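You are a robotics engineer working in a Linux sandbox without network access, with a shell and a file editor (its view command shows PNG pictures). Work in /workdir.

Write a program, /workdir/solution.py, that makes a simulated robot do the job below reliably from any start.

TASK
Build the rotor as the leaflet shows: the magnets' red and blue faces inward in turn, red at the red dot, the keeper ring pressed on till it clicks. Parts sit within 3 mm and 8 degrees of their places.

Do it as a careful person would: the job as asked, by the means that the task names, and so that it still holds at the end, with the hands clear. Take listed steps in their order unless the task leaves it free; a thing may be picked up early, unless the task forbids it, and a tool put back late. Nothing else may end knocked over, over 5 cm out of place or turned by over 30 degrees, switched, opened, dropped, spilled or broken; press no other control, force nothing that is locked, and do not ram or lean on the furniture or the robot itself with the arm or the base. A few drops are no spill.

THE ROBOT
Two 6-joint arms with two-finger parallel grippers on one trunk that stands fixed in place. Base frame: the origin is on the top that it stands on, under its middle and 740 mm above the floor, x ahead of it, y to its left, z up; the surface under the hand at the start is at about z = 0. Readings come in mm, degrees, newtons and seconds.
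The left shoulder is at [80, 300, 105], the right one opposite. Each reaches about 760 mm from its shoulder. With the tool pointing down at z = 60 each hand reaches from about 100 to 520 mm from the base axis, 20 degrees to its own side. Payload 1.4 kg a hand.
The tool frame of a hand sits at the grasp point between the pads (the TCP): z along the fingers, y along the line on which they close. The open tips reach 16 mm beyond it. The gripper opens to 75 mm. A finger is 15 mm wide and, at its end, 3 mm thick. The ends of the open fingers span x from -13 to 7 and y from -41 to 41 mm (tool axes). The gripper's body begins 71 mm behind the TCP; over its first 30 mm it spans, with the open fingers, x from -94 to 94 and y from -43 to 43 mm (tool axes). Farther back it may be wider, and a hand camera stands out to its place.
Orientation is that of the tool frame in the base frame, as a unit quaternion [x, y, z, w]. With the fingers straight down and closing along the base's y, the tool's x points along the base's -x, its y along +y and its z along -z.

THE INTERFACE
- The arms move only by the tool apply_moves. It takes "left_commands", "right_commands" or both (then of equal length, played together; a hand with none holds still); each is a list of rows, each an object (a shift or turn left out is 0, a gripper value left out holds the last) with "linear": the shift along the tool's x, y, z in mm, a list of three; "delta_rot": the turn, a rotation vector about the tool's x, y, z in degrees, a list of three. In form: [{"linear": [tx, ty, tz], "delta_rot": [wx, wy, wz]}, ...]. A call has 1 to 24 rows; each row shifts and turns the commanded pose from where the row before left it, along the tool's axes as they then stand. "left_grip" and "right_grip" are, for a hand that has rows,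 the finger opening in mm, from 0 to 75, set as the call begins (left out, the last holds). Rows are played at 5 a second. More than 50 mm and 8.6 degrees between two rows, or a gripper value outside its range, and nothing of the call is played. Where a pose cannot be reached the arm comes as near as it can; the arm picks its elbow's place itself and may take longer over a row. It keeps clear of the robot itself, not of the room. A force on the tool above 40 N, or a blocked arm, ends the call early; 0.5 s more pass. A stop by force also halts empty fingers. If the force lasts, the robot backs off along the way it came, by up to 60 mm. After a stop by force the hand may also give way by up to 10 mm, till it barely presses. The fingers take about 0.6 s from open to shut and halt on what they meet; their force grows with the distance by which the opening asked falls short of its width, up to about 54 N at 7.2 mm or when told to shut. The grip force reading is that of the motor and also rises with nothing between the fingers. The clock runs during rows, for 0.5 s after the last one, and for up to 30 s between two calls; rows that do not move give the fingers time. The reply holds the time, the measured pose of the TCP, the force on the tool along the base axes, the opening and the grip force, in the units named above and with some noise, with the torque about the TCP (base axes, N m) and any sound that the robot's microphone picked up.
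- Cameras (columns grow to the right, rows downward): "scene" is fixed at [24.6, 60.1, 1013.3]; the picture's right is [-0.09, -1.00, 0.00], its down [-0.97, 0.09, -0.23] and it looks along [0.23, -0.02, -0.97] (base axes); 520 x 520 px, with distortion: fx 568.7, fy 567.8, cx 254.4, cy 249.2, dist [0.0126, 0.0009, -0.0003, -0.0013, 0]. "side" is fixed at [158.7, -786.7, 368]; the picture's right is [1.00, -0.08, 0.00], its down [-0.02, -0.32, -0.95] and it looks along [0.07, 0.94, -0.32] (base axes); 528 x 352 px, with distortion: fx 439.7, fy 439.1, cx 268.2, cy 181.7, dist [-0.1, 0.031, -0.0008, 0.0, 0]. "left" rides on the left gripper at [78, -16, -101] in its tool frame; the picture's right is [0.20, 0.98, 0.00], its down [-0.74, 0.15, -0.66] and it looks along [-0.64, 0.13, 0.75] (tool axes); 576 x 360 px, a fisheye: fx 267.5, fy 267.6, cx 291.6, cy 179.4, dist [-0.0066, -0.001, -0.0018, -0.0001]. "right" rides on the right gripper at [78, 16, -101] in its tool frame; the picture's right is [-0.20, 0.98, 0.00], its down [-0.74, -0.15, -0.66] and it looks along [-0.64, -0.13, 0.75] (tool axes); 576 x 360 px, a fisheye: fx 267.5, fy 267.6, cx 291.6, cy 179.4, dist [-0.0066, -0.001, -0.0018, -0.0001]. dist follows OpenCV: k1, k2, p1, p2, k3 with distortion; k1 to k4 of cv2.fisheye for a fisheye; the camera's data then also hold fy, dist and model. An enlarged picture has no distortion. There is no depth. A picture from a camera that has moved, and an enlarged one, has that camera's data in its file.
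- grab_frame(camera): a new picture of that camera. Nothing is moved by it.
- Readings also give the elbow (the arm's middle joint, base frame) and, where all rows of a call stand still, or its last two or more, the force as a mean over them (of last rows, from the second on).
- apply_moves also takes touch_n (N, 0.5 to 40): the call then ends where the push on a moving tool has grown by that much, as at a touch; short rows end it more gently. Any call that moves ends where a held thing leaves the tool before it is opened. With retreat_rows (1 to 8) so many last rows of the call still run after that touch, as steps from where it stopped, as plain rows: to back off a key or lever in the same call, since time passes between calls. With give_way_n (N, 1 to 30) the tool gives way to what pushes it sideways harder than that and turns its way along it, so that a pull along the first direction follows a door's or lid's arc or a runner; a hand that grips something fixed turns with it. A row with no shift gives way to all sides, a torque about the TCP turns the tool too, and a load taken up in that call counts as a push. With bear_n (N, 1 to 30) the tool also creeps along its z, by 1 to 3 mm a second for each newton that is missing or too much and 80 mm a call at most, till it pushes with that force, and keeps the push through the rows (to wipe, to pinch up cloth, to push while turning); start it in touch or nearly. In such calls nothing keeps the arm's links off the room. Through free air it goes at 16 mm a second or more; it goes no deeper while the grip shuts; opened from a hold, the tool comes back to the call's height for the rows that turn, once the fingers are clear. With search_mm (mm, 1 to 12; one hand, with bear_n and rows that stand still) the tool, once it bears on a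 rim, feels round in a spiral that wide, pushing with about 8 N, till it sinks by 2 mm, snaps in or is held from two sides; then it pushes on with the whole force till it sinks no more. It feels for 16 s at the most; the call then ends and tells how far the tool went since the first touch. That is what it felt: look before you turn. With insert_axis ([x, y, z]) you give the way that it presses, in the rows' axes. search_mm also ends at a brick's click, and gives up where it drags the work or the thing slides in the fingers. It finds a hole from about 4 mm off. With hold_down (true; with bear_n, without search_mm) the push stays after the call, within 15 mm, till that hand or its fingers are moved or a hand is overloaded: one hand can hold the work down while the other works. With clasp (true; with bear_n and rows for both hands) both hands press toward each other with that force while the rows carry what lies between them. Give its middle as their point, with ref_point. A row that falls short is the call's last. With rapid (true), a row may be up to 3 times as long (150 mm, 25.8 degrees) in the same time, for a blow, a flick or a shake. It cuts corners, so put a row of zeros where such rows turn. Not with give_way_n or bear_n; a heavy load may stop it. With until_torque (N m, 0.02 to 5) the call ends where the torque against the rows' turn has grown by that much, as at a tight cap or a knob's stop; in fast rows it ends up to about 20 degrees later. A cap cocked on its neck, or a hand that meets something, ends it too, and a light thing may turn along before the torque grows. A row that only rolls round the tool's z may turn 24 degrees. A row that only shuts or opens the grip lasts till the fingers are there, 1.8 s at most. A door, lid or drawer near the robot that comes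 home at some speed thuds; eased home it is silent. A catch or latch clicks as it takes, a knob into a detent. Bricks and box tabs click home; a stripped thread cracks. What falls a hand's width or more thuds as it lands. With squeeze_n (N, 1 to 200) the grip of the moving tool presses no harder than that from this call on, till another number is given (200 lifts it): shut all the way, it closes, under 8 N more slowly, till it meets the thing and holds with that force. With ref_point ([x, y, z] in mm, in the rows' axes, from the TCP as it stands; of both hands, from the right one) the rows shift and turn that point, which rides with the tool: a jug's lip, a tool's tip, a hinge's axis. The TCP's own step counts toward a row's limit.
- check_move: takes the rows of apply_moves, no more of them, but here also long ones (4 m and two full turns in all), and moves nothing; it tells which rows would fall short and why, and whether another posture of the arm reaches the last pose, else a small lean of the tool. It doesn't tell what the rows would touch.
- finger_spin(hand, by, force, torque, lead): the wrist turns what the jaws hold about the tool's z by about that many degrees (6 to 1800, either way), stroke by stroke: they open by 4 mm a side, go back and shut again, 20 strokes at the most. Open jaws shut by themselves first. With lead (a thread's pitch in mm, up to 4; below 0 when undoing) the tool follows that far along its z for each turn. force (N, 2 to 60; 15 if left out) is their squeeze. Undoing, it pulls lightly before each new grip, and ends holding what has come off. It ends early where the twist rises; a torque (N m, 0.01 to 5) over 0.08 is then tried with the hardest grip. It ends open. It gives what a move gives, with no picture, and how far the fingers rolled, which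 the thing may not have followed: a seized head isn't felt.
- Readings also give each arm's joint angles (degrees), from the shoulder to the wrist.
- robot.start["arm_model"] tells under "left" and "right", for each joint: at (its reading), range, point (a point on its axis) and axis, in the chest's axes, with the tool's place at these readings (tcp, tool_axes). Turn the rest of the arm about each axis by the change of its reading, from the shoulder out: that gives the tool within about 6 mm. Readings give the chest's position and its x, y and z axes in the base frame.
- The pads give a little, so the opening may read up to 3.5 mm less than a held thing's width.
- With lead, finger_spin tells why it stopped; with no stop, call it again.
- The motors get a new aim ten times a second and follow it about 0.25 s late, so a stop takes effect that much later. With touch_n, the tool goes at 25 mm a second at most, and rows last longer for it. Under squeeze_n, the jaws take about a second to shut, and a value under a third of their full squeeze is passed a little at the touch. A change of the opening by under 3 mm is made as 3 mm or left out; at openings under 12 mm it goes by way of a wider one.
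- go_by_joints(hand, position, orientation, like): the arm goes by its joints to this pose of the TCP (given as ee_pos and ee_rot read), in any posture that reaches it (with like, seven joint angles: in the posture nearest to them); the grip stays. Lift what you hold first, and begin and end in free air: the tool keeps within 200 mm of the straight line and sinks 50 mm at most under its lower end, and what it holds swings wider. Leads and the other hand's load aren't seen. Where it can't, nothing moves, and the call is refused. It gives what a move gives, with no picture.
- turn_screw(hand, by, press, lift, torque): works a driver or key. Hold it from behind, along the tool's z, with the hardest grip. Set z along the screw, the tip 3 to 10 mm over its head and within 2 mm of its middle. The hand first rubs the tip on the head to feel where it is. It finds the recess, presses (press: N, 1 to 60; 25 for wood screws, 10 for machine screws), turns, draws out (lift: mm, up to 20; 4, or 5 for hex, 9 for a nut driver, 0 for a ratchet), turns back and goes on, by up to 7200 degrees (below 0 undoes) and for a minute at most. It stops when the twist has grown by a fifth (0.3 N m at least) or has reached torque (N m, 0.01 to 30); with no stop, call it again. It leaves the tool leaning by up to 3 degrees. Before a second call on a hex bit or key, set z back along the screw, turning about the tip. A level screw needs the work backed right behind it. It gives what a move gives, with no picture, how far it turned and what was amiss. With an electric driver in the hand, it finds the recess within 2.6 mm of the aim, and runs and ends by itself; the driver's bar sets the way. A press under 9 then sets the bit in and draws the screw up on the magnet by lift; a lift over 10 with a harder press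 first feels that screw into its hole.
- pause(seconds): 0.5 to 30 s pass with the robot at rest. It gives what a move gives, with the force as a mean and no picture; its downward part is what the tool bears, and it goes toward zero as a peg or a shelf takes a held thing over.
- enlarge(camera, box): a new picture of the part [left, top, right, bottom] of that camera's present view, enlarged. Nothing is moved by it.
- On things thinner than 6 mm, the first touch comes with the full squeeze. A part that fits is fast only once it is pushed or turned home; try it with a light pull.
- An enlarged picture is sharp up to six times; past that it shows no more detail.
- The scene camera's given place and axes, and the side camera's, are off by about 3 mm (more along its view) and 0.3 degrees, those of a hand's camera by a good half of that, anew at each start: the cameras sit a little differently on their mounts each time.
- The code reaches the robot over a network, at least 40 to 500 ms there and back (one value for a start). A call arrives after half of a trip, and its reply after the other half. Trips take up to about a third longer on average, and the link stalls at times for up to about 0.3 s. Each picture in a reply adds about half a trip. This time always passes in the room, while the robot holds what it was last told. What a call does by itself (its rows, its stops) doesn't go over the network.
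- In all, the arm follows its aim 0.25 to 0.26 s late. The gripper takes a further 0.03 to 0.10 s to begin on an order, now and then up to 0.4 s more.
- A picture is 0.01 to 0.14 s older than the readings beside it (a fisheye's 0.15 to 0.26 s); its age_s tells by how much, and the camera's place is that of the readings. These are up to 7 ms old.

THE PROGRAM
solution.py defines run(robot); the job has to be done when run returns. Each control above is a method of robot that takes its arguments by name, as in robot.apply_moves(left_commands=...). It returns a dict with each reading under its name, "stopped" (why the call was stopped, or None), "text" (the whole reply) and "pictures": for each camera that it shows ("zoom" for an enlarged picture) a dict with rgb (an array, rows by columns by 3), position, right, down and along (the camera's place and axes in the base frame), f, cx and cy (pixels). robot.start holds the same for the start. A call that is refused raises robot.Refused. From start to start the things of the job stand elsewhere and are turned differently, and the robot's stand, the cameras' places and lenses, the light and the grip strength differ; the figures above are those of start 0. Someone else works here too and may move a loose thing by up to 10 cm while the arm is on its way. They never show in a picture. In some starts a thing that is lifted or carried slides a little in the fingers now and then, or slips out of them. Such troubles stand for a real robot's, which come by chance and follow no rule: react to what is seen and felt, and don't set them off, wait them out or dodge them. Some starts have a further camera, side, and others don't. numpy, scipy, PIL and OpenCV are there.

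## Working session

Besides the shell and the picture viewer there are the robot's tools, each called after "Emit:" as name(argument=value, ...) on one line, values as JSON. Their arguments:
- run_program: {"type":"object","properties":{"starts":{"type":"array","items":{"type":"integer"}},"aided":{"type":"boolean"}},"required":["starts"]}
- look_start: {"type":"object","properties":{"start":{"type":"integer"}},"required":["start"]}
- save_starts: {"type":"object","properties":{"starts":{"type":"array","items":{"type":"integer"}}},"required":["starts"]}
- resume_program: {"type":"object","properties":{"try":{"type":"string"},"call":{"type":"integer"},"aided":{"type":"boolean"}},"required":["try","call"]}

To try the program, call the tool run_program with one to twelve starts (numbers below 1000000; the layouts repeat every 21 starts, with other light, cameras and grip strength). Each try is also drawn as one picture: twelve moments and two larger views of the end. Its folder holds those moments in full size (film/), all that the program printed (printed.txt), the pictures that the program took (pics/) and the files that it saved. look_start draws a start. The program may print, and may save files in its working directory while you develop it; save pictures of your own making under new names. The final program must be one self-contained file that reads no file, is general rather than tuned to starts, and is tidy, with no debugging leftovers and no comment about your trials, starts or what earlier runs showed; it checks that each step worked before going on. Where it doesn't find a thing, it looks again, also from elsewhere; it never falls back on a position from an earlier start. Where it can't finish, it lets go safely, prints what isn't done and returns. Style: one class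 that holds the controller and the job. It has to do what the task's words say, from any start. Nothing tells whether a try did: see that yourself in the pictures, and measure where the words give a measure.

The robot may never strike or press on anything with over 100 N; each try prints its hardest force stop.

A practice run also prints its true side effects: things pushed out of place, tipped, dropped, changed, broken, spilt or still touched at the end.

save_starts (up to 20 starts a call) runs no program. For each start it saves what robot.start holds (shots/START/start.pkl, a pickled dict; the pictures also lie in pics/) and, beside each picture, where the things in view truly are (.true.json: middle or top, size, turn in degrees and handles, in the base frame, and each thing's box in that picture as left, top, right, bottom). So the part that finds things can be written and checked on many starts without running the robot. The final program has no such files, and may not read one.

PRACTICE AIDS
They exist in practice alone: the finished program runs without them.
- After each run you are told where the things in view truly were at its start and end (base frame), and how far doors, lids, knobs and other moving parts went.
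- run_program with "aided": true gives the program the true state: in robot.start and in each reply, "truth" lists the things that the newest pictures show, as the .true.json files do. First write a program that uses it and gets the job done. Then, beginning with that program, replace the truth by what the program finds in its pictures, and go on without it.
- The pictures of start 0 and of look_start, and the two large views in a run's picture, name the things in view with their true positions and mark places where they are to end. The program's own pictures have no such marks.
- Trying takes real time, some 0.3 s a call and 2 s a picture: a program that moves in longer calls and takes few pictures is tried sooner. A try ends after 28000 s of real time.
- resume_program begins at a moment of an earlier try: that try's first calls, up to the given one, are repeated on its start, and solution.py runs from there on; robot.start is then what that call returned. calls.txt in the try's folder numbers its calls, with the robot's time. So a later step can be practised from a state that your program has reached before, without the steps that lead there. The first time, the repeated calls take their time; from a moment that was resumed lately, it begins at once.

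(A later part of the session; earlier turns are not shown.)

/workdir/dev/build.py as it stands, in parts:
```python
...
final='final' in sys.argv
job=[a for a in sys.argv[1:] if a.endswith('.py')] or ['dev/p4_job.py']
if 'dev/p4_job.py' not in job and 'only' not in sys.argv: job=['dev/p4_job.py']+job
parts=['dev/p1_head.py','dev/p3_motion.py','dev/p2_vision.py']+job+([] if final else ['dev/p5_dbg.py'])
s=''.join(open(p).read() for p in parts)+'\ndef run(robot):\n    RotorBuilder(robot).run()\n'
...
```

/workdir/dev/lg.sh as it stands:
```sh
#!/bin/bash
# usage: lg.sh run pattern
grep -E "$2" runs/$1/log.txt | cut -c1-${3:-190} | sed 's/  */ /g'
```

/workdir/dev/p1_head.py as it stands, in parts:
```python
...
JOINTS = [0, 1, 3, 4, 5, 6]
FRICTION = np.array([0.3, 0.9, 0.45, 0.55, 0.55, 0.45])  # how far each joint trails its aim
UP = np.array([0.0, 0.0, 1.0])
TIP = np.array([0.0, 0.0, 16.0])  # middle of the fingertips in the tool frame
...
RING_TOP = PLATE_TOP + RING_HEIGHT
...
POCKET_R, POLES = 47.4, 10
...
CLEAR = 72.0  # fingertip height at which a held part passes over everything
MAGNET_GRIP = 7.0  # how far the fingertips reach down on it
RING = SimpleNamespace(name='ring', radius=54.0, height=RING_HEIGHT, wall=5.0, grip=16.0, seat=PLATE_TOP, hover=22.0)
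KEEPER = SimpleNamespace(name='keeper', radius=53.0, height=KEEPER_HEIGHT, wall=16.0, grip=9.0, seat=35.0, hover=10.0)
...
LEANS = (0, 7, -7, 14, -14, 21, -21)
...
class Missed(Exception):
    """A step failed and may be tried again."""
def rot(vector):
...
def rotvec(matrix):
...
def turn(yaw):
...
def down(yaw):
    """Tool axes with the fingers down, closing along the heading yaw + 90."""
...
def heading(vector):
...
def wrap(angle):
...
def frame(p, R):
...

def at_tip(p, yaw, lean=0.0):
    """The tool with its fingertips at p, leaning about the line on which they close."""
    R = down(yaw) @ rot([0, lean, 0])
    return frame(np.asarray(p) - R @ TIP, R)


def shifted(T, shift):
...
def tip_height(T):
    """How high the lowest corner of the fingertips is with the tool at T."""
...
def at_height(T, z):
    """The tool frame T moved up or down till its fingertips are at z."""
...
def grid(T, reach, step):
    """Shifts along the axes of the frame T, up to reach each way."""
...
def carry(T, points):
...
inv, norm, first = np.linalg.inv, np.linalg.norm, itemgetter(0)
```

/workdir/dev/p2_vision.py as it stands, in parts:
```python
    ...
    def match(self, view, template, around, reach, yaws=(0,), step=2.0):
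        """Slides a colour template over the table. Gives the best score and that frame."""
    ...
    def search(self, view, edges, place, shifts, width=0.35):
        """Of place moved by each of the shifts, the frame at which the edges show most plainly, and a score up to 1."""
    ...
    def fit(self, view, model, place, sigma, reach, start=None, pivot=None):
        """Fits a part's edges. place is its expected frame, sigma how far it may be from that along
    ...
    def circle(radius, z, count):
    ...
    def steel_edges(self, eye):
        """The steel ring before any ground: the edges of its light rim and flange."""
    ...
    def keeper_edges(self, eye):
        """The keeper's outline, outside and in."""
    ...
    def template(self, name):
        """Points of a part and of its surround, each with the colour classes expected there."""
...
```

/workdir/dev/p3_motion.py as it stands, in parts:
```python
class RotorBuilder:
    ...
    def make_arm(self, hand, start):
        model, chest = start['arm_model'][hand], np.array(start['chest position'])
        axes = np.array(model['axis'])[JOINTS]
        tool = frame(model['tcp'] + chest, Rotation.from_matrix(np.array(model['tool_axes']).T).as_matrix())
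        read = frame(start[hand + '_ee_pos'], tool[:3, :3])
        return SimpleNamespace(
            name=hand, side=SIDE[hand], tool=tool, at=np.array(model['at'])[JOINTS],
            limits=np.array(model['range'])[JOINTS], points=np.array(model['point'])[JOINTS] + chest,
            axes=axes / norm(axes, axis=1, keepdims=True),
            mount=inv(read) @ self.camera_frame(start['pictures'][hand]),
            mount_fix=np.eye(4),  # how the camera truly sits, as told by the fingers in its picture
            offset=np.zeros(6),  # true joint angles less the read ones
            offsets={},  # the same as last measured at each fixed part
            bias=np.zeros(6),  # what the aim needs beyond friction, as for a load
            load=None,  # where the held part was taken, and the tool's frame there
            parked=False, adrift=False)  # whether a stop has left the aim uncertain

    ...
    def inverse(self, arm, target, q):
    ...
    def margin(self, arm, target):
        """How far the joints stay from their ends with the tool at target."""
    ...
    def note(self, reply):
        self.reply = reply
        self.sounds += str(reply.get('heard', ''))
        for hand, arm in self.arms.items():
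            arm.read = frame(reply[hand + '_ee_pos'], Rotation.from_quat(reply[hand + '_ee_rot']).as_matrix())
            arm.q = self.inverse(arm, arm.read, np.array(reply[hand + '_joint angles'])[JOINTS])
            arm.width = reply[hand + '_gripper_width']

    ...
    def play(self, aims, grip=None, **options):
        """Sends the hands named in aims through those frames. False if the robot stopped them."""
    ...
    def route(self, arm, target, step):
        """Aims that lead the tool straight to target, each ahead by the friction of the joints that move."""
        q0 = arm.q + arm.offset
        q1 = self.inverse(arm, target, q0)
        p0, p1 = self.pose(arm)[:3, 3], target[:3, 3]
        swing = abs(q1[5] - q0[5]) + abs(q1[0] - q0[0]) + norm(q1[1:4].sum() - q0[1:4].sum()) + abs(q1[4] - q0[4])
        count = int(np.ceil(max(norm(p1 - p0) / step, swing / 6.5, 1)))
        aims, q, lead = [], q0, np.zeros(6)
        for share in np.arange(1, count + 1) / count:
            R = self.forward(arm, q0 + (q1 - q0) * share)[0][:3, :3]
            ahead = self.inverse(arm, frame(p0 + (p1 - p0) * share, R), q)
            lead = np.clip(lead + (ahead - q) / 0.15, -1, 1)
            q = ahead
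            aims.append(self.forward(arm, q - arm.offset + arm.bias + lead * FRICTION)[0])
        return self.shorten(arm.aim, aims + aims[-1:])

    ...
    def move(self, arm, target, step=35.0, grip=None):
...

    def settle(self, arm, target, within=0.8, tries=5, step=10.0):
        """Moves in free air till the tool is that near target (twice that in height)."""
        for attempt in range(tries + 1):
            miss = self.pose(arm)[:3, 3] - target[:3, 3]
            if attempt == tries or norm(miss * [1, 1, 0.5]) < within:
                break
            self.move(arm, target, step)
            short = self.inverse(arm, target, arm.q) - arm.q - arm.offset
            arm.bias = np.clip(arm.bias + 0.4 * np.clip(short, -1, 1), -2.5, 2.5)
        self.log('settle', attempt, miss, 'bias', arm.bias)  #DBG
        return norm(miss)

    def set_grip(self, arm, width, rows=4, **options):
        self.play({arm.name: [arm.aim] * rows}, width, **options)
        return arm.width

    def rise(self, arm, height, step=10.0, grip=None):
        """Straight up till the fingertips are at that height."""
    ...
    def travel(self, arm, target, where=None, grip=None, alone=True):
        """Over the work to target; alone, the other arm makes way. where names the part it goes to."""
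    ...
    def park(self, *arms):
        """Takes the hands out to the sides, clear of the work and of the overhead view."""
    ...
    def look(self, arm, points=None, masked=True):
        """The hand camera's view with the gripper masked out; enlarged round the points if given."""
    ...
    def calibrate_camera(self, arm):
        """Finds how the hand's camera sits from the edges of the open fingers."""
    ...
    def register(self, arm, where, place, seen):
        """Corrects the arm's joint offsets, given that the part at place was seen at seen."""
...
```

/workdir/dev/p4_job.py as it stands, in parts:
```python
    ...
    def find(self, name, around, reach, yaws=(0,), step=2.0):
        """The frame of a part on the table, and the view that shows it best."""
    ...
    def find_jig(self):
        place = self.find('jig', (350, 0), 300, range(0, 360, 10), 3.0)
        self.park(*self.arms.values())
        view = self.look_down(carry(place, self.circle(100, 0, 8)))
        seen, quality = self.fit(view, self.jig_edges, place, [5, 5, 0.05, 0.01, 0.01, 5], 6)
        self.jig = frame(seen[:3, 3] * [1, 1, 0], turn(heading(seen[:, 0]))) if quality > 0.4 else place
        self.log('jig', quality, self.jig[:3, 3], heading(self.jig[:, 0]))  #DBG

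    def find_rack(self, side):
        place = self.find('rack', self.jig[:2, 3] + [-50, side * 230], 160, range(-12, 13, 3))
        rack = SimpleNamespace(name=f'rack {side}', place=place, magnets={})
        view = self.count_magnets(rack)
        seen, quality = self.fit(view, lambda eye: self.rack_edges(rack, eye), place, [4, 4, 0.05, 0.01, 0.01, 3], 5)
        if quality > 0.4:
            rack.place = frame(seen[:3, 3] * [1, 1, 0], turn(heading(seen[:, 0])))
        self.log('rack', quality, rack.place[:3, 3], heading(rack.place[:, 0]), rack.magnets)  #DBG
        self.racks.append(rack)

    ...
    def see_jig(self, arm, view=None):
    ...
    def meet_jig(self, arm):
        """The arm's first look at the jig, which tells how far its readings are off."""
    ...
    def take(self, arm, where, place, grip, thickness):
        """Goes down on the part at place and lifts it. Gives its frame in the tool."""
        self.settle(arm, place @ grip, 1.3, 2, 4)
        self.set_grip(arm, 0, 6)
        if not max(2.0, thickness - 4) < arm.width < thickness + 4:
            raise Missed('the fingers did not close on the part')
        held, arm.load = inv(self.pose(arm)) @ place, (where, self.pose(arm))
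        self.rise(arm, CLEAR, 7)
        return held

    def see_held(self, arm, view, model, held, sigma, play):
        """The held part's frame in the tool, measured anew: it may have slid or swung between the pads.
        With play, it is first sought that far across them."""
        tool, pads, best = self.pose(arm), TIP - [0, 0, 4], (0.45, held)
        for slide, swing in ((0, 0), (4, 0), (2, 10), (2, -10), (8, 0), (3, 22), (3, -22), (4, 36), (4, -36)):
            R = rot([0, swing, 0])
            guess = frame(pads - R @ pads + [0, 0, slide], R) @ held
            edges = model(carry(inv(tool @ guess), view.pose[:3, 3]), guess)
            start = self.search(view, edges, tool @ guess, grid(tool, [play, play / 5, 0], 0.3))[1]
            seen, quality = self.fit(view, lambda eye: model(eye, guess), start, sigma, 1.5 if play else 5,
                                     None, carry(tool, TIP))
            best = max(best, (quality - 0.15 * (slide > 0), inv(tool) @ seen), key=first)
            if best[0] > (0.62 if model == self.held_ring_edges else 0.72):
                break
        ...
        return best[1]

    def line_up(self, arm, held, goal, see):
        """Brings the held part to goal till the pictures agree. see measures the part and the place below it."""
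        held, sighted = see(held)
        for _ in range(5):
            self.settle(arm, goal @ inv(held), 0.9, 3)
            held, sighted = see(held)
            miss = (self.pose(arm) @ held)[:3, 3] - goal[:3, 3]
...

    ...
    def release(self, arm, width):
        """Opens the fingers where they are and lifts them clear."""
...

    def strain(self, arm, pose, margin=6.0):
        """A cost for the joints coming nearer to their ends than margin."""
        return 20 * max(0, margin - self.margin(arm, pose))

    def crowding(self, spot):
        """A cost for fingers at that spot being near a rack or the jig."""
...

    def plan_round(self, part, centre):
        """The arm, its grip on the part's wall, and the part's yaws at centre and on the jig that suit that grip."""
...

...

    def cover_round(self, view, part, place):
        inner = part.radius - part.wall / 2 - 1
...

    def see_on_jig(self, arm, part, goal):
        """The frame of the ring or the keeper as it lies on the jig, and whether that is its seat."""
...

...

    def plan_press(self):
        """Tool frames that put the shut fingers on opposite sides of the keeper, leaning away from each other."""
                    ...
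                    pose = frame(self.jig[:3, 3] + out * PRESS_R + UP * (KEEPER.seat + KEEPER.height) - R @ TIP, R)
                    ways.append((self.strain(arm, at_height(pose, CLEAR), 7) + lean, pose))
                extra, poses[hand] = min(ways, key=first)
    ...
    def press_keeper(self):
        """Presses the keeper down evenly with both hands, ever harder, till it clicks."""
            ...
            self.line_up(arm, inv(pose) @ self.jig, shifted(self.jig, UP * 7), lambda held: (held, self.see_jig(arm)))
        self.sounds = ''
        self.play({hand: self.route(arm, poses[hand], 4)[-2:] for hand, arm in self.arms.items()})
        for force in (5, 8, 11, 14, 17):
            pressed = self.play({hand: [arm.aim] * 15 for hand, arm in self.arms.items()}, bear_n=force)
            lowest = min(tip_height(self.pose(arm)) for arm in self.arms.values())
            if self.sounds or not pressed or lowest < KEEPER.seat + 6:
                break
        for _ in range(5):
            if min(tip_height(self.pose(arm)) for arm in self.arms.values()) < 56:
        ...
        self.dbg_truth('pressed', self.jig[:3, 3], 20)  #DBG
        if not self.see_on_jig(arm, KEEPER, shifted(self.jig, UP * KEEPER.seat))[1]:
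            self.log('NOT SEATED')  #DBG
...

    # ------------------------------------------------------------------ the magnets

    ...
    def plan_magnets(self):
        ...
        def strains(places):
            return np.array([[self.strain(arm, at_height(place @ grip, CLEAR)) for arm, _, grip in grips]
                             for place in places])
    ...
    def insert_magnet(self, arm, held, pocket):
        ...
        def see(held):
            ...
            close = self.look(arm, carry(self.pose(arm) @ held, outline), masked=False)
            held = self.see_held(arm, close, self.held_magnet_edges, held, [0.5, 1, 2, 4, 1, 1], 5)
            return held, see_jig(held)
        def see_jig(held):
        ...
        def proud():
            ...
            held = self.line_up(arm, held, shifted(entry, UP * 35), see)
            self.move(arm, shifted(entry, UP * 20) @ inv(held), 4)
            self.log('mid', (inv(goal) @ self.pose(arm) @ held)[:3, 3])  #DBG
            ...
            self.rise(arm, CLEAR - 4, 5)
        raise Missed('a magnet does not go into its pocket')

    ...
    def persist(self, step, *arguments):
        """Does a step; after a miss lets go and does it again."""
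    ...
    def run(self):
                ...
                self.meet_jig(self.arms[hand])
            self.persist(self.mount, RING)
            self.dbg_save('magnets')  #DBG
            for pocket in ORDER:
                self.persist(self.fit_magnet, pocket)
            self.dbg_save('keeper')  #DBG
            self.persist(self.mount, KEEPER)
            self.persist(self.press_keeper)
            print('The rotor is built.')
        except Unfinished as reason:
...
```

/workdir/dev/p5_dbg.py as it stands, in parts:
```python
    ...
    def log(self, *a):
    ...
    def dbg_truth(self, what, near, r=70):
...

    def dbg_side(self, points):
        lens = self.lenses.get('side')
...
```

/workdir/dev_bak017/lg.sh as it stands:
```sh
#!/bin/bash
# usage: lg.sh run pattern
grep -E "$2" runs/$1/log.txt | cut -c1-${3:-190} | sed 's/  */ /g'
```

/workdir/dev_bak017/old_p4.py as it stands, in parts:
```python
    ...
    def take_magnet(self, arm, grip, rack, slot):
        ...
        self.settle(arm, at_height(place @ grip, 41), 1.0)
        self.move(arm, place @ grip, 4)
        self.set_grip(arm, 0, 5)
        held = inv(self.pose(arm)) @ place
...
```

```bash
cd /workdir && cp -r dev dev_bak019 && python3 - <<'EOF'
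def sub(path, a, b, n=1):
    s=open(path).read(); assert s.count(a)>=1, (path,a); open(path,'w').write(s.replace(a,b) if n==0 else s.replace(a,b,n))
def block(path, start, end, new):
    s=open(path).read(); a=s.index(start); b=s.index(end,a); open(path,'w').write(s[:a]+new+s[b:])
V,J,H,M='dev/p2_vision.py','dev/p4_job.py','dev/p1_head.py','dev/p3_motion.py'
sub(H,'MAGNET_GRIP = 7.0','MAGNET_GRIP = 6.5')
sub(H,"# how far each joint trails its aim","# how far each joint trails its aim, at first guess")
sub(H,'''def at_tip(p''','''def level(T, z=None):
    """The frame T with its z upright; at that height if one is given."""
    return frame(T[:3, 3] if z is None else [*T[:2, 3], z], turn(heading(T[:, 0])))


def tilt(T):
    return np.degrees(np.arccos(min(1, abs(T[2, 2]))))


def at_tip(p''')
sub(M,'''            bias=np.zeros(6),''','''            friction=FRICTION.copy(), lead=np.zeros(6),  # how far each joint trails, and which way it last went
            bias=np.zeros(6),''')
sub(M,"aims, q, lead = [], q0, np.zeros(6)","aims, q, arm.lead = [], q0, np.zeros(6)")
sub(M,"            lead = np.clip(lead + (ahead - q) / 0.15, -1, 1)","            arm.lead = np.clip(arm.lead + (ahead - q) / 0.15, -1, 1)")
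sub(M,"arm.bias + lead * FRICTION","arm.bias + arm.lead * arm.friction")
block(M,'    def settle(','    def set_grip(','''    def settle(self, arm, target, within=0.8, tries=5, step=10.0):
        """Moves in free air till the tool is that near target (twice that in height), learning how the joints trail."""
        for attempt in range(tries):
            pose = self.pose(arm)
            if norm((pose - target)[:3, 3] * [1, 1, 0.5]) < within and norm(rotvec((inv(pose) @ target)[:3, :3])) < 2:
                break
            self.move(arm, target, step)
            short = np.clip(self.inverse(arm, target, arm.q) - arm.q - arm.offset, -1, 1)
            arm.bias = np.clip(arm.bias + 0.3 * short, -2.5, 2.5)
            arm.friction = np.clip(arm.friction + 0.2 * short * arm.lead, 0.4 * FRICTION, 1.8 * FRICTION)
            self.log('try', arm.name[0], attempt, (self.pose(arm) - target)[:3, 3], 'bias', arm.bias, 'fr', arm.friction * 10)  #DBG

''')
sub(J,"        self.settle(arm, place @ grip, 1.3, 2, 4)\n","        self.move(arm, place @ grip, 4)\n")
sub(J,"self.jig = frame(seen[:3, 3] * [1, 1, 0], turn(heading(seen[:, 0]))) if quality > 0.4 else place","self.jig = level(seen, 0) if quality > 0.4 else place")
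sub(J,"rack.place = frame(seen[:3, 3] * [1, 1, 0], turn(heading(seen[:, 0])))","rack.place = level(seen, 0)")
block(J,'    def plan_round(','    def cover_round(','''    def plan_round(self, part, place):
        """The arm, its grip on the part's wall, and the part's frames at place and on the jig that suit that grip."""
        def turned(T, bearing):
            return T @ frame(np.zeros(3), turn(bearing - heading(T[:, 0])))

        options, seat = [], shifted(self.jig, UP * part.seat)
        for arm, yaw, lean in product(self.arms.values(), (90, -90), LEANS[:5]):
            # A finger widens toward its back, so the middle of its hold lies behind its tip.
            ahead = down(yaw)[:, 0] * 0.43 * part.grip
            grip = at_tip(ahead + [part.radius, 0, part.height - part.grip], yaw, lean)
            takes, puts = [], []
            for aside in range(-120, 121, 30):
                take = turned(place, heading(arm.points[0] - place[:3, 3]) + aside)
                takes.append((self.strain(arm, take @ grip) + self.crowding(carry(take @ grip, TIP)) + abs(aside) / 15, take))
            # On the jig the ring's inner finger has to come down at a pocket, between the ribs.
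            for bearing in heading(seat[:, 0]) + 36 * np.arange(POLES) - heading(carry(grip, TIP)) * (part is RING):
                aside = abs(wrap(bearing - heading(arm.points[0] - seat[:3, 3])))
                if aside < 100:
                    puts.append((self.strain(arm, turned(seat, bearing) @ grip) + aside / 15, turned(seat, bearing)))
            take, put = min(takes, key=first), min(puts, key=first)
            cost = take[0] + put[0] + lean ** 2 / 10 + norm((arm.points[0] - place[:3, 3])[:2]) / 100
            options.append((cost, arm, grip, take[1], put[1]))
        self.log('plan', part.name, *[x for o in [min(options, key=first)] for x in (o[0], o[1].name, heading(o[3][:, 0]), heading(o[4][:, 0]))])  #DBG
        return min(options, key=first)[1:]

    def round_edges(self, part, eye):
        return self.steel_edges(eye) if part is RING else self.keeper_edges(eye)

    def see_round(self, arm, part, place):
        """The frame of the part that lies near place. Where it lies flat, it corrects the arm's height and tilt."""
        view, near_jig = self.look(arm), norm((place - self.jig)[:2, 3]) < 150
        if near_jig:
            self.see_jig(arm, view)
        score, start = self.match(view, self.template(part.name), place[:2, 3], 40, [heading(place[:, 0])])
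        model = self.ring_edges if part is RING else self.keeper_edges
        seen, quality = self.fit(view, model, start, [5, 5, 4, 0.7, 0.7, 0.01], 4)
        self.log('see', part.name, score, quality, seen[:3, 3] - place[:3, 3], tilt(seen))  #DBG
        if score > 0.5 and quality > 0.65 and tilt(seen) < 3 and not near_jig:
            self.register(arm, part.name, level(seen, 0), seen)
            return level(seen, 0)
        seen, quality = self.see_propped(view, part, place)
        if quality < 0.5:
            raise Missed(f'the {part.name} is no longer where it was')
        return seen

    def see_propped(self, view, part, place):
        """The frame of a part near place that may rest on something, as after a fall, and the quality of that fit."""
        slopes = [np.zeros(3)] + [slope * way for slope in (8, 16, 24, 32) for way in self.circle(1, 0, slope // 2 + 2)]
        shifts, found = grid(np.eye(4), [27, 27, 0], 3), []
        for slope, height in product(slopes, range(0, 41, 10)):
            guess = frame([*place[:2, 3], height], rot(slope) @ level(place)[:3, :3])
            if height > part.radius * np.radians(norm(slope)) - 6:
                edges = self.round_edges(part, carry(inv(guess), view.pose[:3, 3]))
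                found.append(self.search(view, edges[::3], guess, shifts, 2.2))
        starts = [place] + [start for _, start in sorted(found, key=first)[-6:]]
        fits = [self.fit(view, lambda eye: self.round_edges(part, eye), start, [6, 6, 8, 8, 8, 0.01], 5) for start in starts]
        self.log('propped', *[x for s, q in sorted(fits, key=itemgetter(1))[-2:] for x in (q, s[:3, 3], s[:2, 2] * 57.3)])  #DBG
        return max(fits, key=itemgetter(1))

''')
block(J,'    def see_on_jig(','    def plan_press(','''    def seated(self, part, place):
        off = place[:3, 3] - self.jig[:3, 3]
        self.log('on jig', part.name, off, tilt(place))  #DBG
        return norm(off[:2]) < 2.5 and off[2] < part.seat + 3 and tilt(place) < 3

    def mount(self, part):
        """Puts the ring or the keeper on the jig, holding it by its wall."""
        def see(held):
            view = self.look(arm)
            held = self.see_held(arm, view, lambda eye, _: self.round_edges(part, eye), held, [2, 2, 2, 3, 3, 0.01],
                                 0.62 if part is RING else 0.75)
            self.cover_round(view, part, self.pose(arm) @ held)
            return held, self.see_jig(arm, view)

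        place = self.find(part.name, (350, 0), 520)
        for _ in range(2):
            arm, grip, place, goal = self.plan_round(part, place)
            self.travel(arm, at_height(place @ grip, CLEAR + 8), grip=part.wall + 28)
            place = self.see_round(arm, part, place)
            self.dbg_truth('lying', place[:3, 3], 40)  #DBG
            if self.seated(part, place):
                return
            if tilt(place) < 4:
                break
        above = shifted(grip, UP * (part.grip + 11))
        self.settle(arm, place @ above, 2)
        place = self.see_round(arm, part, place)
        self.settle(arm, place @ above, 1.5)
        held = self.take(arm, part.name, place, grip, part.wall + 0.5)
        self.settle(arm, at_height(level(place) @ inv(held), CLEAR), 4)
        self.dbg_drop(arm, part, goal @ inv(held))  #DBG
        self.travel(arm, at_height(goal @ inv(held), CLEAR), 'jig')
        for _ in range(4):
            held = self.line_up(arm, held, shifted(goal, UP * part.hover), see)
            self.move(arm, shifted(goal, UP * -3) @ inv(held), 3)
            self.log(part.name, 'at', (inv(goal) @ self.pose(arm) @ held)[:3, 3])  #DBG
            if (self.pose(arm) @ held)[2, 3] - part.seat < 0.33 * part.hover:
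                break
            self.rise(arm, CLEAR - 10, 5)
        else:
            raise Missed(f'the {part.name} does not go down on the jig')
        self.release(arm, part.wall + 8)
        self.ring_on = True
        self.dbg_truth('free', self.jig[:3, 3], 20)  #DBG
        view = self.look(arm)
        self.see_jig(arm, view)
        seen, quality = self.fit(view, lambda eye: self.round_edges(part, eye), goal, [3, 3, 4, 4, 4, 0.01], 5)
        if not (self.seated(part, seen) and quality > 0.5):
            raise Missed(f'the {part.name} is not seated')

''')
block(J,"    def see_held(","    def line_up(",'''    def see_held(self, arm, view, model, held, sigma, enough, play=0):
        """The held part's frame in the tool, measured anew: it may have slid or swung between the pads.
        A fit of the quality enough is taken at once; with play, the part is first sought that far along the pads."""
        tool, pads, best = self.pose(arm), TIP - [0, 0, 4], (0.45, held)
        for slide, swing in ((0, 0), (4, 0), (-3, 0), (2, 10), (2, -10), (8, 0), (3, 22), (3, -22), (4, 36), (4, -36)):
            R = rot([0, swing, 0])
            guess = frame(pads - R @ pads + [0, 0, slide], R) @ held
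            edges = model(carry(inv(tool @ guess), view.pose[:3, 3]), guess)
            start = self.search(view, edges, tool @ guess, grid(tool, [play, play / 5, 0], 0.3))[1]
            seen, quality = self.fit(view, lambda eye: model(eye, guess), start, sigma, 1.5 if play else 5,
                                     None, carry(tool, TIP))
            best = max(best, (quality - 0.12 * (slide != 0), inv(tool) @ seen), key=first)
            if best[0] > enough:
                break
        self.log('held', best[0], 'moved', (inv(held) @ best[1])[:3, 3], rotvec((inv(held) @ best[1])[:3, :3]))  #DBG
        return best[1]

''')
sub(J,"[0.5, 1, 2, 4, 1, 1], 5)","[0.5, 1, 2, 4, 1, 1], 0.8, 5)")
block(J,"    def strain(","    def crowding(",'''    def strain(self, arm, pose, margin=6.0):
        """A cost for the joints coming nearer to their ends than margin with the tool above pose."""
        return 20 * max(0, margin - self.margin(arm, at_height(pose, max(CLEAR, tip_height(pose)))))

''')
sub(J,"self.strain(arm, at_height(pose, CLEAR), 7)","self.strain(arm, pose, 7)")
sub(J,"self.strain(arm, at_height(place @ grip, CLEAR)) for","self.strain(arm, place @ grip) for")
block(J,"        self.sounds = ''\n        self.play({hand: self.route","        for _ in range(5):\n            if min(",'''        self.play({hand: self.route(arm, poses[hand], 4)[-2:] for hand, arm in self.arms.items()})
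        for force in (5, 8, 11, 14, 17):
            pressed = self.play({hand: [arm.aim] * 15 for hand, arm in self.arms.items()}, bear_n=force)
            lowest = min(tip_height(self.pose(arm)) for arm in self.arms.values())
            if self.clicked or not pressed or lowest < KEEPER.seat + 5:
                break
''')
block(J,"        if not self.see_on_jig(arm, KEEPER","    # ------------------------------------------------------------------ the magnets",'''
    def fit_keeper(self):
        self.clicked = False
        self.mount(KEEPER)
        if not self.clicked:
            self.press_keeper()
        if not self.clicked:
            raise Missed('the keeper has not clicked')

''')
sub(J,'''            self.persist(self.mount, KEEPER)
            self.persist(self.press_keeper)
''','''            self.persist(self.fit_keeper)
''')
sub(J,'''            self.persist(self.mount, RING)
''','''            self.persist(self.mount, RING)
            self.ring_on = True
''')
sub(M,"self.sounds = ''","self.clicked = False")
sub(M,"self.sounds += str(reply.get('heard', ''))","self.clicked |= any(sound in str(reply.get('heard')) for sound in ('snap', 'click'))")
block(J,"            self.move(arm, shifted(entry, UP * 20)","        raise Missed('a magnet does not go",'''            self.move(arm, shifted(entry, UP * 25) @ inv(held), 4)
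            self.log('mid', (inv(goal) @ self.pose(arm) @ held)[:3, 3])  #DBG
            if proud() < 28.5:
                self.move(arm, shifted(goal, UP * 19) @ inv(held), 4)
            for push, most in ((0, 23), (3, 15)):
                if proud() > most:
                    break
                self.move(arm, at_height(goal @ inv(held), RING_TOP - push), 3)
                see_jig(held)
                self.log('low', (inv(goal) @ self.pose(arm) @ held)[:3, 3], tip_height(self.pose(arm)))  #DBG
                if proud() < 9.5 or tip_height(self.pose(arm)) < RING_TOP + 2.4 + 0.2 * push:
                    return self.release(arm, 14)
            self.log('BLOCKED')  #DBG
            self.move(arm, shifted(self.pose(arm), UP * (37 - proud())), 5)
''')
sub('dev/p5_dbg.py',"    def dbg_side(","    def dbg_drop(self, *a): pass\n\n    def dbg_side(") if False else None
s=open('dev/p5_dbg.py').read()
s=s.replace("    def dbg_side(",'''    drops = {}

    def dbg_drop(self, arm, part, target):
        name = getattr(part, 'name', part)
        if self.drops.get(name):
            share = self.drops[name].pop(0)
            aims = self.route(arm, at_height(target, CLEAR), 20)
            k = max(1, int(round(share * (len(aims) - 1))))
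            self.log('DROP', name, share)
            self.play({arm.name: aims[:k]})
            arm.load = None
            self.play({arm.name: (aims[k:] + aims[-1:] * 3)[:3]}, arm.width + 8)
            raise Missed('dropped on purpose')

    def dbg_side(''')
open('dev/p5_dbg.py','w').write(s)
EOF
grep -n "self.sounds\|held_ring_edges\|held_keeper_edges\|see_on_jig" dev/p[1-4]*.py; cat > dev/x5.py <<'EOF'

    def run(self):
        import random
        random.seed(int(self.reply['left_ee_pos'][0] * 1000 + self.reply['right_ee_pos'][1] * 77))
        self.drops = {'ring': [random.uniform(0.45, 1.0)], 'keeper': [random.uniform(0.45, 1.0)]}
        try:
            for arm in self.arms.values():
                self.calibrate_camera(arm)
            self.persist(self.find_jig)
            for side in (1, -1):
                self.persist(self.find_rack, side)
            for hand in ('right', 'left'):
                self.meet_jig(self.arms[hand])
            self.persist(self.mount, RING)
            self.ring_on = True
            self.persist(self.fit_magnet, 0)
            self.persist(self.mount, KEEPER)
            print('Mounted.')
        except Unfinished as reason:
            print('Not done:', reason)
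        self.park(*self.arms.values())
EOF
python3 dev/build.py dev/x5.py
```

```text
(no output)
```

Emit:
run_program(starts=[21,22,23,24,25,26], aided=true)

```text
start 21: the program ran to its end; ended at 207 s after 103 calls; force stops 0; side effects: none; picture: runs/020_start21/film.png
truly, at the start (base frame, mm): steel rotor ring middle [379.0, 299.0, 15.0], turned 144.0 degrees; rotor magnet middle [235.0, 335.0, 20.0], turned -90.0 degrees; rotor magnet middle [235.0, 295.0, 20.0], turned -90.0 degrees; rotor magnet middle [235.0, 255.0, 20.0], turned 90.0 degrees; rotor magnet middle [235.0, 215.0, 20.0], turned -90.0 degrees; rotor magnet middle [235.0, 175.0, 20.0], turned 90.0 degrees; rotor magnet middle [235.0, -115.0, 20.0], turned 90.0 degrees; rotor magnet middle [235.0, -155.0, 20.0], turned 90.0 degrees; rotor magnet middle [235.0, -195.0, 20.0], turned -90.0 degrees; rotor magnet middle [235.0, -235.0, 20.0], turned 90.0 degrees; rotor magnet middle [235.0, -275.0, 20.0], turned -90.0 degrees; keeper ring middle [363.0, -204.0, 6.0], turned 174.0 degrees; leaflet middle [576.0, -59.0, 133.0], turned -98.0 degrees
truly, at the end (base frame, mm): steel rotor ring middle [334.0, 110.0, 30.0], turned 111.0 degrees; rotor magnet middle [235.0, 335.0, 20.0], turned -90.0 degrees; rotor magnet middle [235.0, 295.0, 20.0], turned -90.0 degrees; rotor magnet middle [235.0, 255.0, 20.0], turned 90.0 degrees; rotor magnet middle [235.0, 215.0, 20.0], turned -90.0 degrees; rotor magnet middle [235.0, 175.0, 20.0], turned 90.0 degrees; rotor magnet middle [235.0, -115.0, 20.0], turned 90.0 degrees; rotor magnet middle [235.0, -155.0, 20.0], turned 90.0 degrees; rotor magnet middle [235.0, -195.0, 20.0], turned -90.0 degrees; rotor magnet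 middle [235.0, -235.0, 20.0], turned 90.0 degrees; rotor magnet middle [235.0, -275.0, 20.0], turned -90.0 degrees; keeper ring middle [363.0, -204.0, 6.0], turned 174.0 degrees; long axle middle [235.0, -965.0, 101.0], turned -90.0 degrees
Not done: the ring is no longer where it was

start 22: the program ran to its end; ended at 228 s after 106 calls; force stops 0; side effects: none; picture: runs/020_start22/film.png
truly, at the start (base frame, mm): steel rotor ring middle [383.0, 314.0, 15.0], turned -47.0 degrees; rotor magnet middle [235.0, 385.0, 20.0], turned -90.0 degrees; rotor magnet middle [235.0, 345.0, 20.0], turned -90.0 degrees; rotor magnet middle [235.0, 305.0, 20.0], turned 90.0 degrees; rotor magnet middle [235.0, 265.0, 20.0], turned -90.0 degrees; rotor magnet middle [235.0, 225.0, 20.0], turned 90.0 degrees; rotor magnet middle [235.0, -65.0, 20.0], turned 90.0 degrees; rotor magnet middle [235.0, -105.0, 20.0], turned 90.0 degrees; rotor magnet middle [235.0, -145.0, 20.0], turned -90.0 degrees; rotor magnet middle [235.0, -185.0, 20.0], turned 90.0 degrees; rotor magnet middle [235.0, -225.0, 20.0], turned -90.0 degrees; keeper ring middle [368.0, -128.0, 6.0], turned 34.0 degrees; leaflet middle [586.0, -23.0, 133.0], turned -84.0 degrees
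truly, at the end (base frame, mm): steel rotor ring middle [310.0, 112.0, 35.0], turned -101.0 degrees; rotor magnet middle [235.0, 385.0, 20.0], turned -90.0 degrees; rotor magnet middle [235.0, 345.0, 20.0], turned -90.0 degrees; rotor magnet middle [235.0, 305.0, 20.0], turned 90.0 degrees; rotor magnet middle [235.0, 265.0, 20.0], turned -90.0 degrees; rotor magnet middle [235.0, 225.0, 20.0], turned 90.0 degrees; rotor magnet middle [235.0, -65.0, 20.0], turned 90.0 degrees; rotor magnet middle [235.0, -105.0, 20.0], turned 90.0 degrees; rotor magnet middle [235.0, -145.0, 20.0], turned -90.0 degrees; rotor magnet middle [235.0, -185.0, 20.0], turned 90.0 degrees; rotor magnet middle [235.0, -225.0, 20.0], turned -90.0 degrees; keeper ring middle [368.0, -128.0, 6.0], turned 34.0 degrees; long axle middle [235.0, -915.0, 101.0], turned -90.0 degrees
Not done: the ring is no longer where it was

start 23: the program ran to its end; ended at 198 s after 103 calls; force stops 0; side effects: none; picture: runs/020_start23/film.png
truly, at the start (base frame, mm): steel rotor ring middle [396.0, 283.0, 15.0], turned 35.0 degrees; rotor magnet middle [235.0, 335.0, 20.0], turned -90.0 degrees; rotor magnet middle [235.0, 295.0, 20.0], turned -90.0 degrees; rotor magnet middle [235.0, 255.0, 20.0], turned 90.0 degrees; rotor magnet middle [235.0, 215.0, 20.0], turned -90.0 degrees; rotor magnet middle [235.0, 175.0, 20.0], turned 90.0 degrees; rotor magnet middle [235.0, -115.0, 20.0], turned 90.0 degrees; rotor magnet middle [235.0, -155.0, 20.0], turned 90.0 degrees; rotor magnet middle [235.0, -195.0, 20.0], turned -90.0 degrees; rotor magnet middle [235.0, -235.0, 20.0], turned 90.0 degrees; rotor magnet middle [235.0, -275.0, 20.0], turned -90.0 degrees; keeper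 ring middle [381.0, -209.0, 6.0], turned -125.0 degrees; leaflet middle [611.0, 14.0, 133.0], turned -92.0 degrees
truly, at the end (base frame, mm): steel rotor ring middle [351.0, 125.0, 29.0], turned 9.0 degrees; rotor magnet middle [235.0, 335.0, 20.0], turned -90.0 degrees; rotor magnet middle [235.0, 295.0, 20.0], turned -90.0 degrees; rotor magnet middle [235.0, 255.0, 20.0], turned 90.0 degrees; rotor magnet middle [235.0, 215.0, 20.0], turned -90.0 degrees; rotor magnet middle [235.0, 175.0, 20.0], turned 90.0 degrees; rotor magnet middle [235.0, -115.0, 20.0], turned 90.0 degrees; rotor magnet middle [235.0, -155.0, 20.0], turned 90.0 degrees; rotor magnet middle [235.0, -195.0, 20.0], turned -90.0 degrees; rotor magnet middle [235.0, -235.0, 20.0], turned 90.0 degrees; rotor magnet middle [235.0, -275.0, 20.0], turned -90.0 degrees; keeper ring middle [381.0, -209.0, 6.0], turned -125.0 degrees
Not done: the ring is no longer where it was

start 24: the program ran to its end; ended at 201 s after 107 calls; force stops 0; side effects: none; picture: runs/020_start24/film.png
truly, at the start (base frame, mm): steel rotor ring middle [393.0, 279.0, 15.0], turned 171.0 degrees; rotor magnet middle [235.0, 385.0, 20.0], turned -90.0 degrees; rotor magnet middle [235.0, 345.0, 20.0], turned -90.0 degrees; rotor magnet middle [235.0, 305.0, 20.0], turned 90.0 degrees; rotor magnet middle [235.0, 265.0, 20.0], turned -90.0 degrees; rotor magnet middle [235.0, 225.0, 20.0], turned 90.0 degrees; rotor magnet middle [235.0, -65.0, 20.0], turned 90.0 degrees; rotor magnet middle [235.0, -105.0, 20.0], turned 90.0 degrees; rotor magnet middle [235.0, -145.0, 20.0], turned -90.0 degrees; rotor magnet middle [235.0, -185.0, 20.0], turned 90.0 degrees; rotor magnet middle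 [235.0, -225.0, 20.0], turned -90.0 degrees; keeper ring middle [384.0, -113.0, 6.0], turned 59.0 degrees; leaflet middle [641.0, -6.0, 133.0], turned -81.0 degrees
truly, at the end (base frame, mm): steel rotor ring middle [342.0, 150.0, 31.0], turned 144.0 degrees; rotor magnet middle [235.0, 385.0, 20.0], turned -90.0 degrees; rotor magnet middle [235.0, 345.0, 20.0], turned -90.0 degrees; rotor magnet middle [235.0, 305.0, 20.0], turned 90.0 degrees; rotor magnet middle [235.0, 265.0, 20.0], turned -90.0 degrees; rotor magnet middle [235.0, 225.0, 20.0], turned 90.0 degrees; rotor magnet middle [235.0, -65.0, 20.0], turned 90.0 degrees; rotor magnet middle [235.0, -105.0, 20.0], turned 90.0 degrees; rotor magnet middle [235.0, -145.0, 20.0], turned -90.0 degrees; rotor magnet middle [235.0, -185.0, 20.0], turned 90.0 degrees; rotor magnet middle [235.0, -225.0, 20.0], turned -90.0 degrees; keeper ring middle [384.0, -113.0, 6.0], turned 59.0 degrees; long axle middle [235.0, -915.0, 101.0], turned -90.0 degrees
Not done: the ring is no longer where it was

start 25: the program ran to its end; ended at 208 s after 104 calls; force stops 0; side effects: none; picture: runs/020_start25/film.png
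truly, at the start (base frame, mm): steel rotor ring middle [405.0, 173.0, 15.0], turned 76.0 degrees; rotor magnet middle [235.0, 285.0, 20.0], turned -90.0 degrees; rotor magnet middle [235.0, 245.0, 20.0], turned -90.0 degrees; rotor magnet middle [235.0, 205.0, 20.0], turned 90.0 degrees; rotor magnet middle [235.0, 165.0, 20.0], turned -90.0 degrees; rotor magnet middle [235.0, 125.0, 20.0], turned 90.0 degrees; rotor magnet middle [235.0, -165.0, 20.0], turned 90.0 degrees; rotor magnet middle [235.0, -205.0, 20.0], turned 90.0 degrees; rotor magnet middle [235.0, -245.0, 20.0], turned -90.0 degrees; rotor magnet middle [235.0, -285.0, 20.0], turned 90.0 degrees; rotor magnet middle [235.0, -325.0, 20.0], turned -90.0 degrees; keeper ring middle [383.0, -213.0, 6.0], turned 154.0 degrees; leaflet middle [627.0, -52.0, 133.0], turned -82.0 degrees
truly, at the end (base frame, mm): steel rotor ring middle [332.0, 41.0, 32.0], turned 56.0 degrees; rotor magnet middle [235.0, 285.0, 20.0], turned -90.0 degrees; rotor magnet middle [235.0, 245.0, 20.0], turned -90.0 degrees; rotor magnet middle [235.0, 205.0, 20.0], turned 90.0 degrees; rotor magnet middle [235.0, 165.0, 20.0], turned -90.0 degrees; rotor magnet middle [235.0, 125.0, 20.0], turned 90.0 degrees; rotor magnet middle [235.0, -165.0, 20.0], turned 90.0 degrees; rotor magnet middle [235.0, -205.0, 20.0], turned 90.0 degrees; rotor magnet middle [235.0, -245.0, 20.0], turned -90.0 degrees; rotor magnet middle [235.0, -285.0, 20.0], turned 90.0 degrees; rotor magnet middle [235.0, -325.0, 20.0], turned -90.0 degrees; keeper ring middle [383.0, -213.0, 6.0], turned 154.0 degrees
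Not done: the ring is no longer where it was

start 26: the program ran to its end; ended at 271 s after 169 calls; force stops 0; side effects: none; picture: runs/020_start26/film.png
truly, at the start (base frame, mm): steel rotor ring middle [391.0, 259.0, 15.0], turned -54.0 degrees; rotor magnet middle [235.0, 335.0, 20.0], turned -90.0 degrees; rotor magnet middle [235.0, 295.0, 20.0], turned -90.0 degrees; rotor magnet middle [235.0, 255.0, 20.0], turned 90.0 degrees; rotor magnet middle [235.0, 215.0, 20.0], turned -90.0 degrees; rotor magnet middle [235.0, 175.0, 20.0], turned 90.0 degrees; rotor magnet middle [235.0, -115.0, 20.0], turned 90.0 degrees; rotor magnet middle [235.0, -155.0, 20.0], turned 90.0 degrees; rotor magnet middle [235.0, -195.0, 20.0], turned -90.0 degrees; rotor magnet middle [235.0, -235.0, 20.0], turned 90.0 degrees; rotor magnet middle [235.0, -275.0, 20.0], turned -90.0 degrees; keeper ring middle [345.0, -175.0, 6.0], turned -110.0 degrees; leaflet middle [617.0, -69.0, 133.0], turned -94.0 degrees
truly, at the end (base frame, mm): steel rotor ring middle [320.0, 30.0, 25.0], turned -99.0 degrees; rotor magnet middle [235.0, 335.0, 20.0], turned -90.0 degrees; rotor magnet middle [235.0, 295.0, 20.0], turned -90.0 degrees; rotor magnet middle [235.0, 255.0, 20.0], turned 90.0 degrees; rotor magnet middle [235.0, 215.0, 20.0], turned -90.0 degrees; rotor magnet middle [235.0, 175.0, 20.0], turned 90.0 degrees; rotor magnet middle [235.0, -115.0, 20.0], turned 90.0 degrees; rotor magnet middle [235.0, -155.0, 20.0], turned 90.0 degrees; rotor magnet middle [235.0, -195.0, 20.0], turned -90.0 degrees; rotor magnet middle [367.0, 30.0, 25.0], turned -89.0 degrees; rotor magnet middle [235.0, -275.0, 20.0], turned -90.0 degrees; keeper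 ring middle [321.0, 30.0, 41.0], turned 174.0 degrees
Mounted.
```

```bash
cd /workdir; for s in 21 22 25; do echo "== $s"; dev/lg.sh 020_start$s '\] +(DROP|find ring|plan ring|see ring|propped|TRUTH|MISSED|on jig)' 150 | sed -n '7,19p'; done; ls runs/020_start21 | grep fit_01[2-6] | tr '\n' ' '
```

```text
== 21
[ 46 p12] DROP ring 0.76
[ 50 p12] MISSED dropped on purpose
[ 59 p13] find ring 0.69 [ 362. -202. 0.]
[ 62 p14] find ring 0.69 [ 362. -202. 0.]
[ 64 p15] find ring 0.69 [ 362. -202. 0.]
[ 67 p16] find ring 0.69 [ 362. -202. 0.]
[ 74 p17] find ring 0.69 [ 362. -202. 0.]
[ 77 p18] find ring 0.69 [ 362. -202. 0.]
[ 80 p19] find ring 0.69 [ 362. -202. 0.]
[ 80 p19] plan ring 3.77 right -162.00 -136.74
[ 86 p20] see ring 0.30 0.33 [ 5.8 -0.6 -4. ] 0.09
[ 86 p20] propped 0.29 [ 368.5 -203.7 0.4] [-3.1 2.3] 0.30 [ 368.6 -203.6 0.4] [-2.5 2.9]
[ 86 p20] MISSED the ring is no longer where it was
== 22
[ 49 p12] DROP ring 0.94
[ 53 p12] MISSED dropped on purpose
[ 62 p13] find ring 0.69 [ 374. -118. 0.]
[ 66 p14] find ring 0.69 [ 374. -118. 0.]
[ 69 p15] find ring 0.69 [ 374. -118. 0.]
[ 72 p16] find ring 0.69 [ 374. -118. 0.]
[ 80 p17] find ring 0.69 [ 374. -118. 0.]
[ 83 p18] find ring 0.69 [ 374. -118. 0.]
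[ 86 p19] find ring 0.69 [ 374. -118. 0.]
[ 86 p19] plan ring 4.22 right -149.90 -115.38
[ 92 p20] see ring 0.48 0.26 [ 8.6 -12.1 -0.7] 0.08
[ 92 p20] propped 0.30 [ 385.8 -116.9 11.8] [-2.7 -7.1] 0.40 [ 382.7 -129.5 -1.1] [-0.2 0.9]
[ 92 p20] MISSED the ring is no longer where it was
== 25
[ 46 p12] DROP ring 0.82
[ 49 p12] MISSED dropped on purpose
[ 60 p13] find ring 0.69 [ 390. -216. 0.]
[ 63 p14] find ring 0.69 [ 390. -216. 0.]
[ 65 p15] find ring 0.69 [ 390. -216. 0.]
[ 68 p16] find ring 0.69 [ 390. -216. 0.]
[ 76 p17] find ring 0.69 [ 390. -216. 0.]
[ 78 p18] find ring 0.69 [ 390. -216. 0.]
[ 81 p19] find ring 0.69 [ 390. -216. 0.]
[ 81 p19] plan ring 3.61 right -165.71 -136.88
[ 89 p20] see ring 0.46 0.27 [-10.4 -3.1 -0.4] 0.07
[ 89 p20] propped 0.29 [ 385.4 -228.7 9.6] [-1.9 2.7] 0.41 [ 379.7 -219.5 -0.9] [0.5 0.1]
[ 89 p20] MISSED the ring is no longer where it was
fit_012_0.jpg 
```

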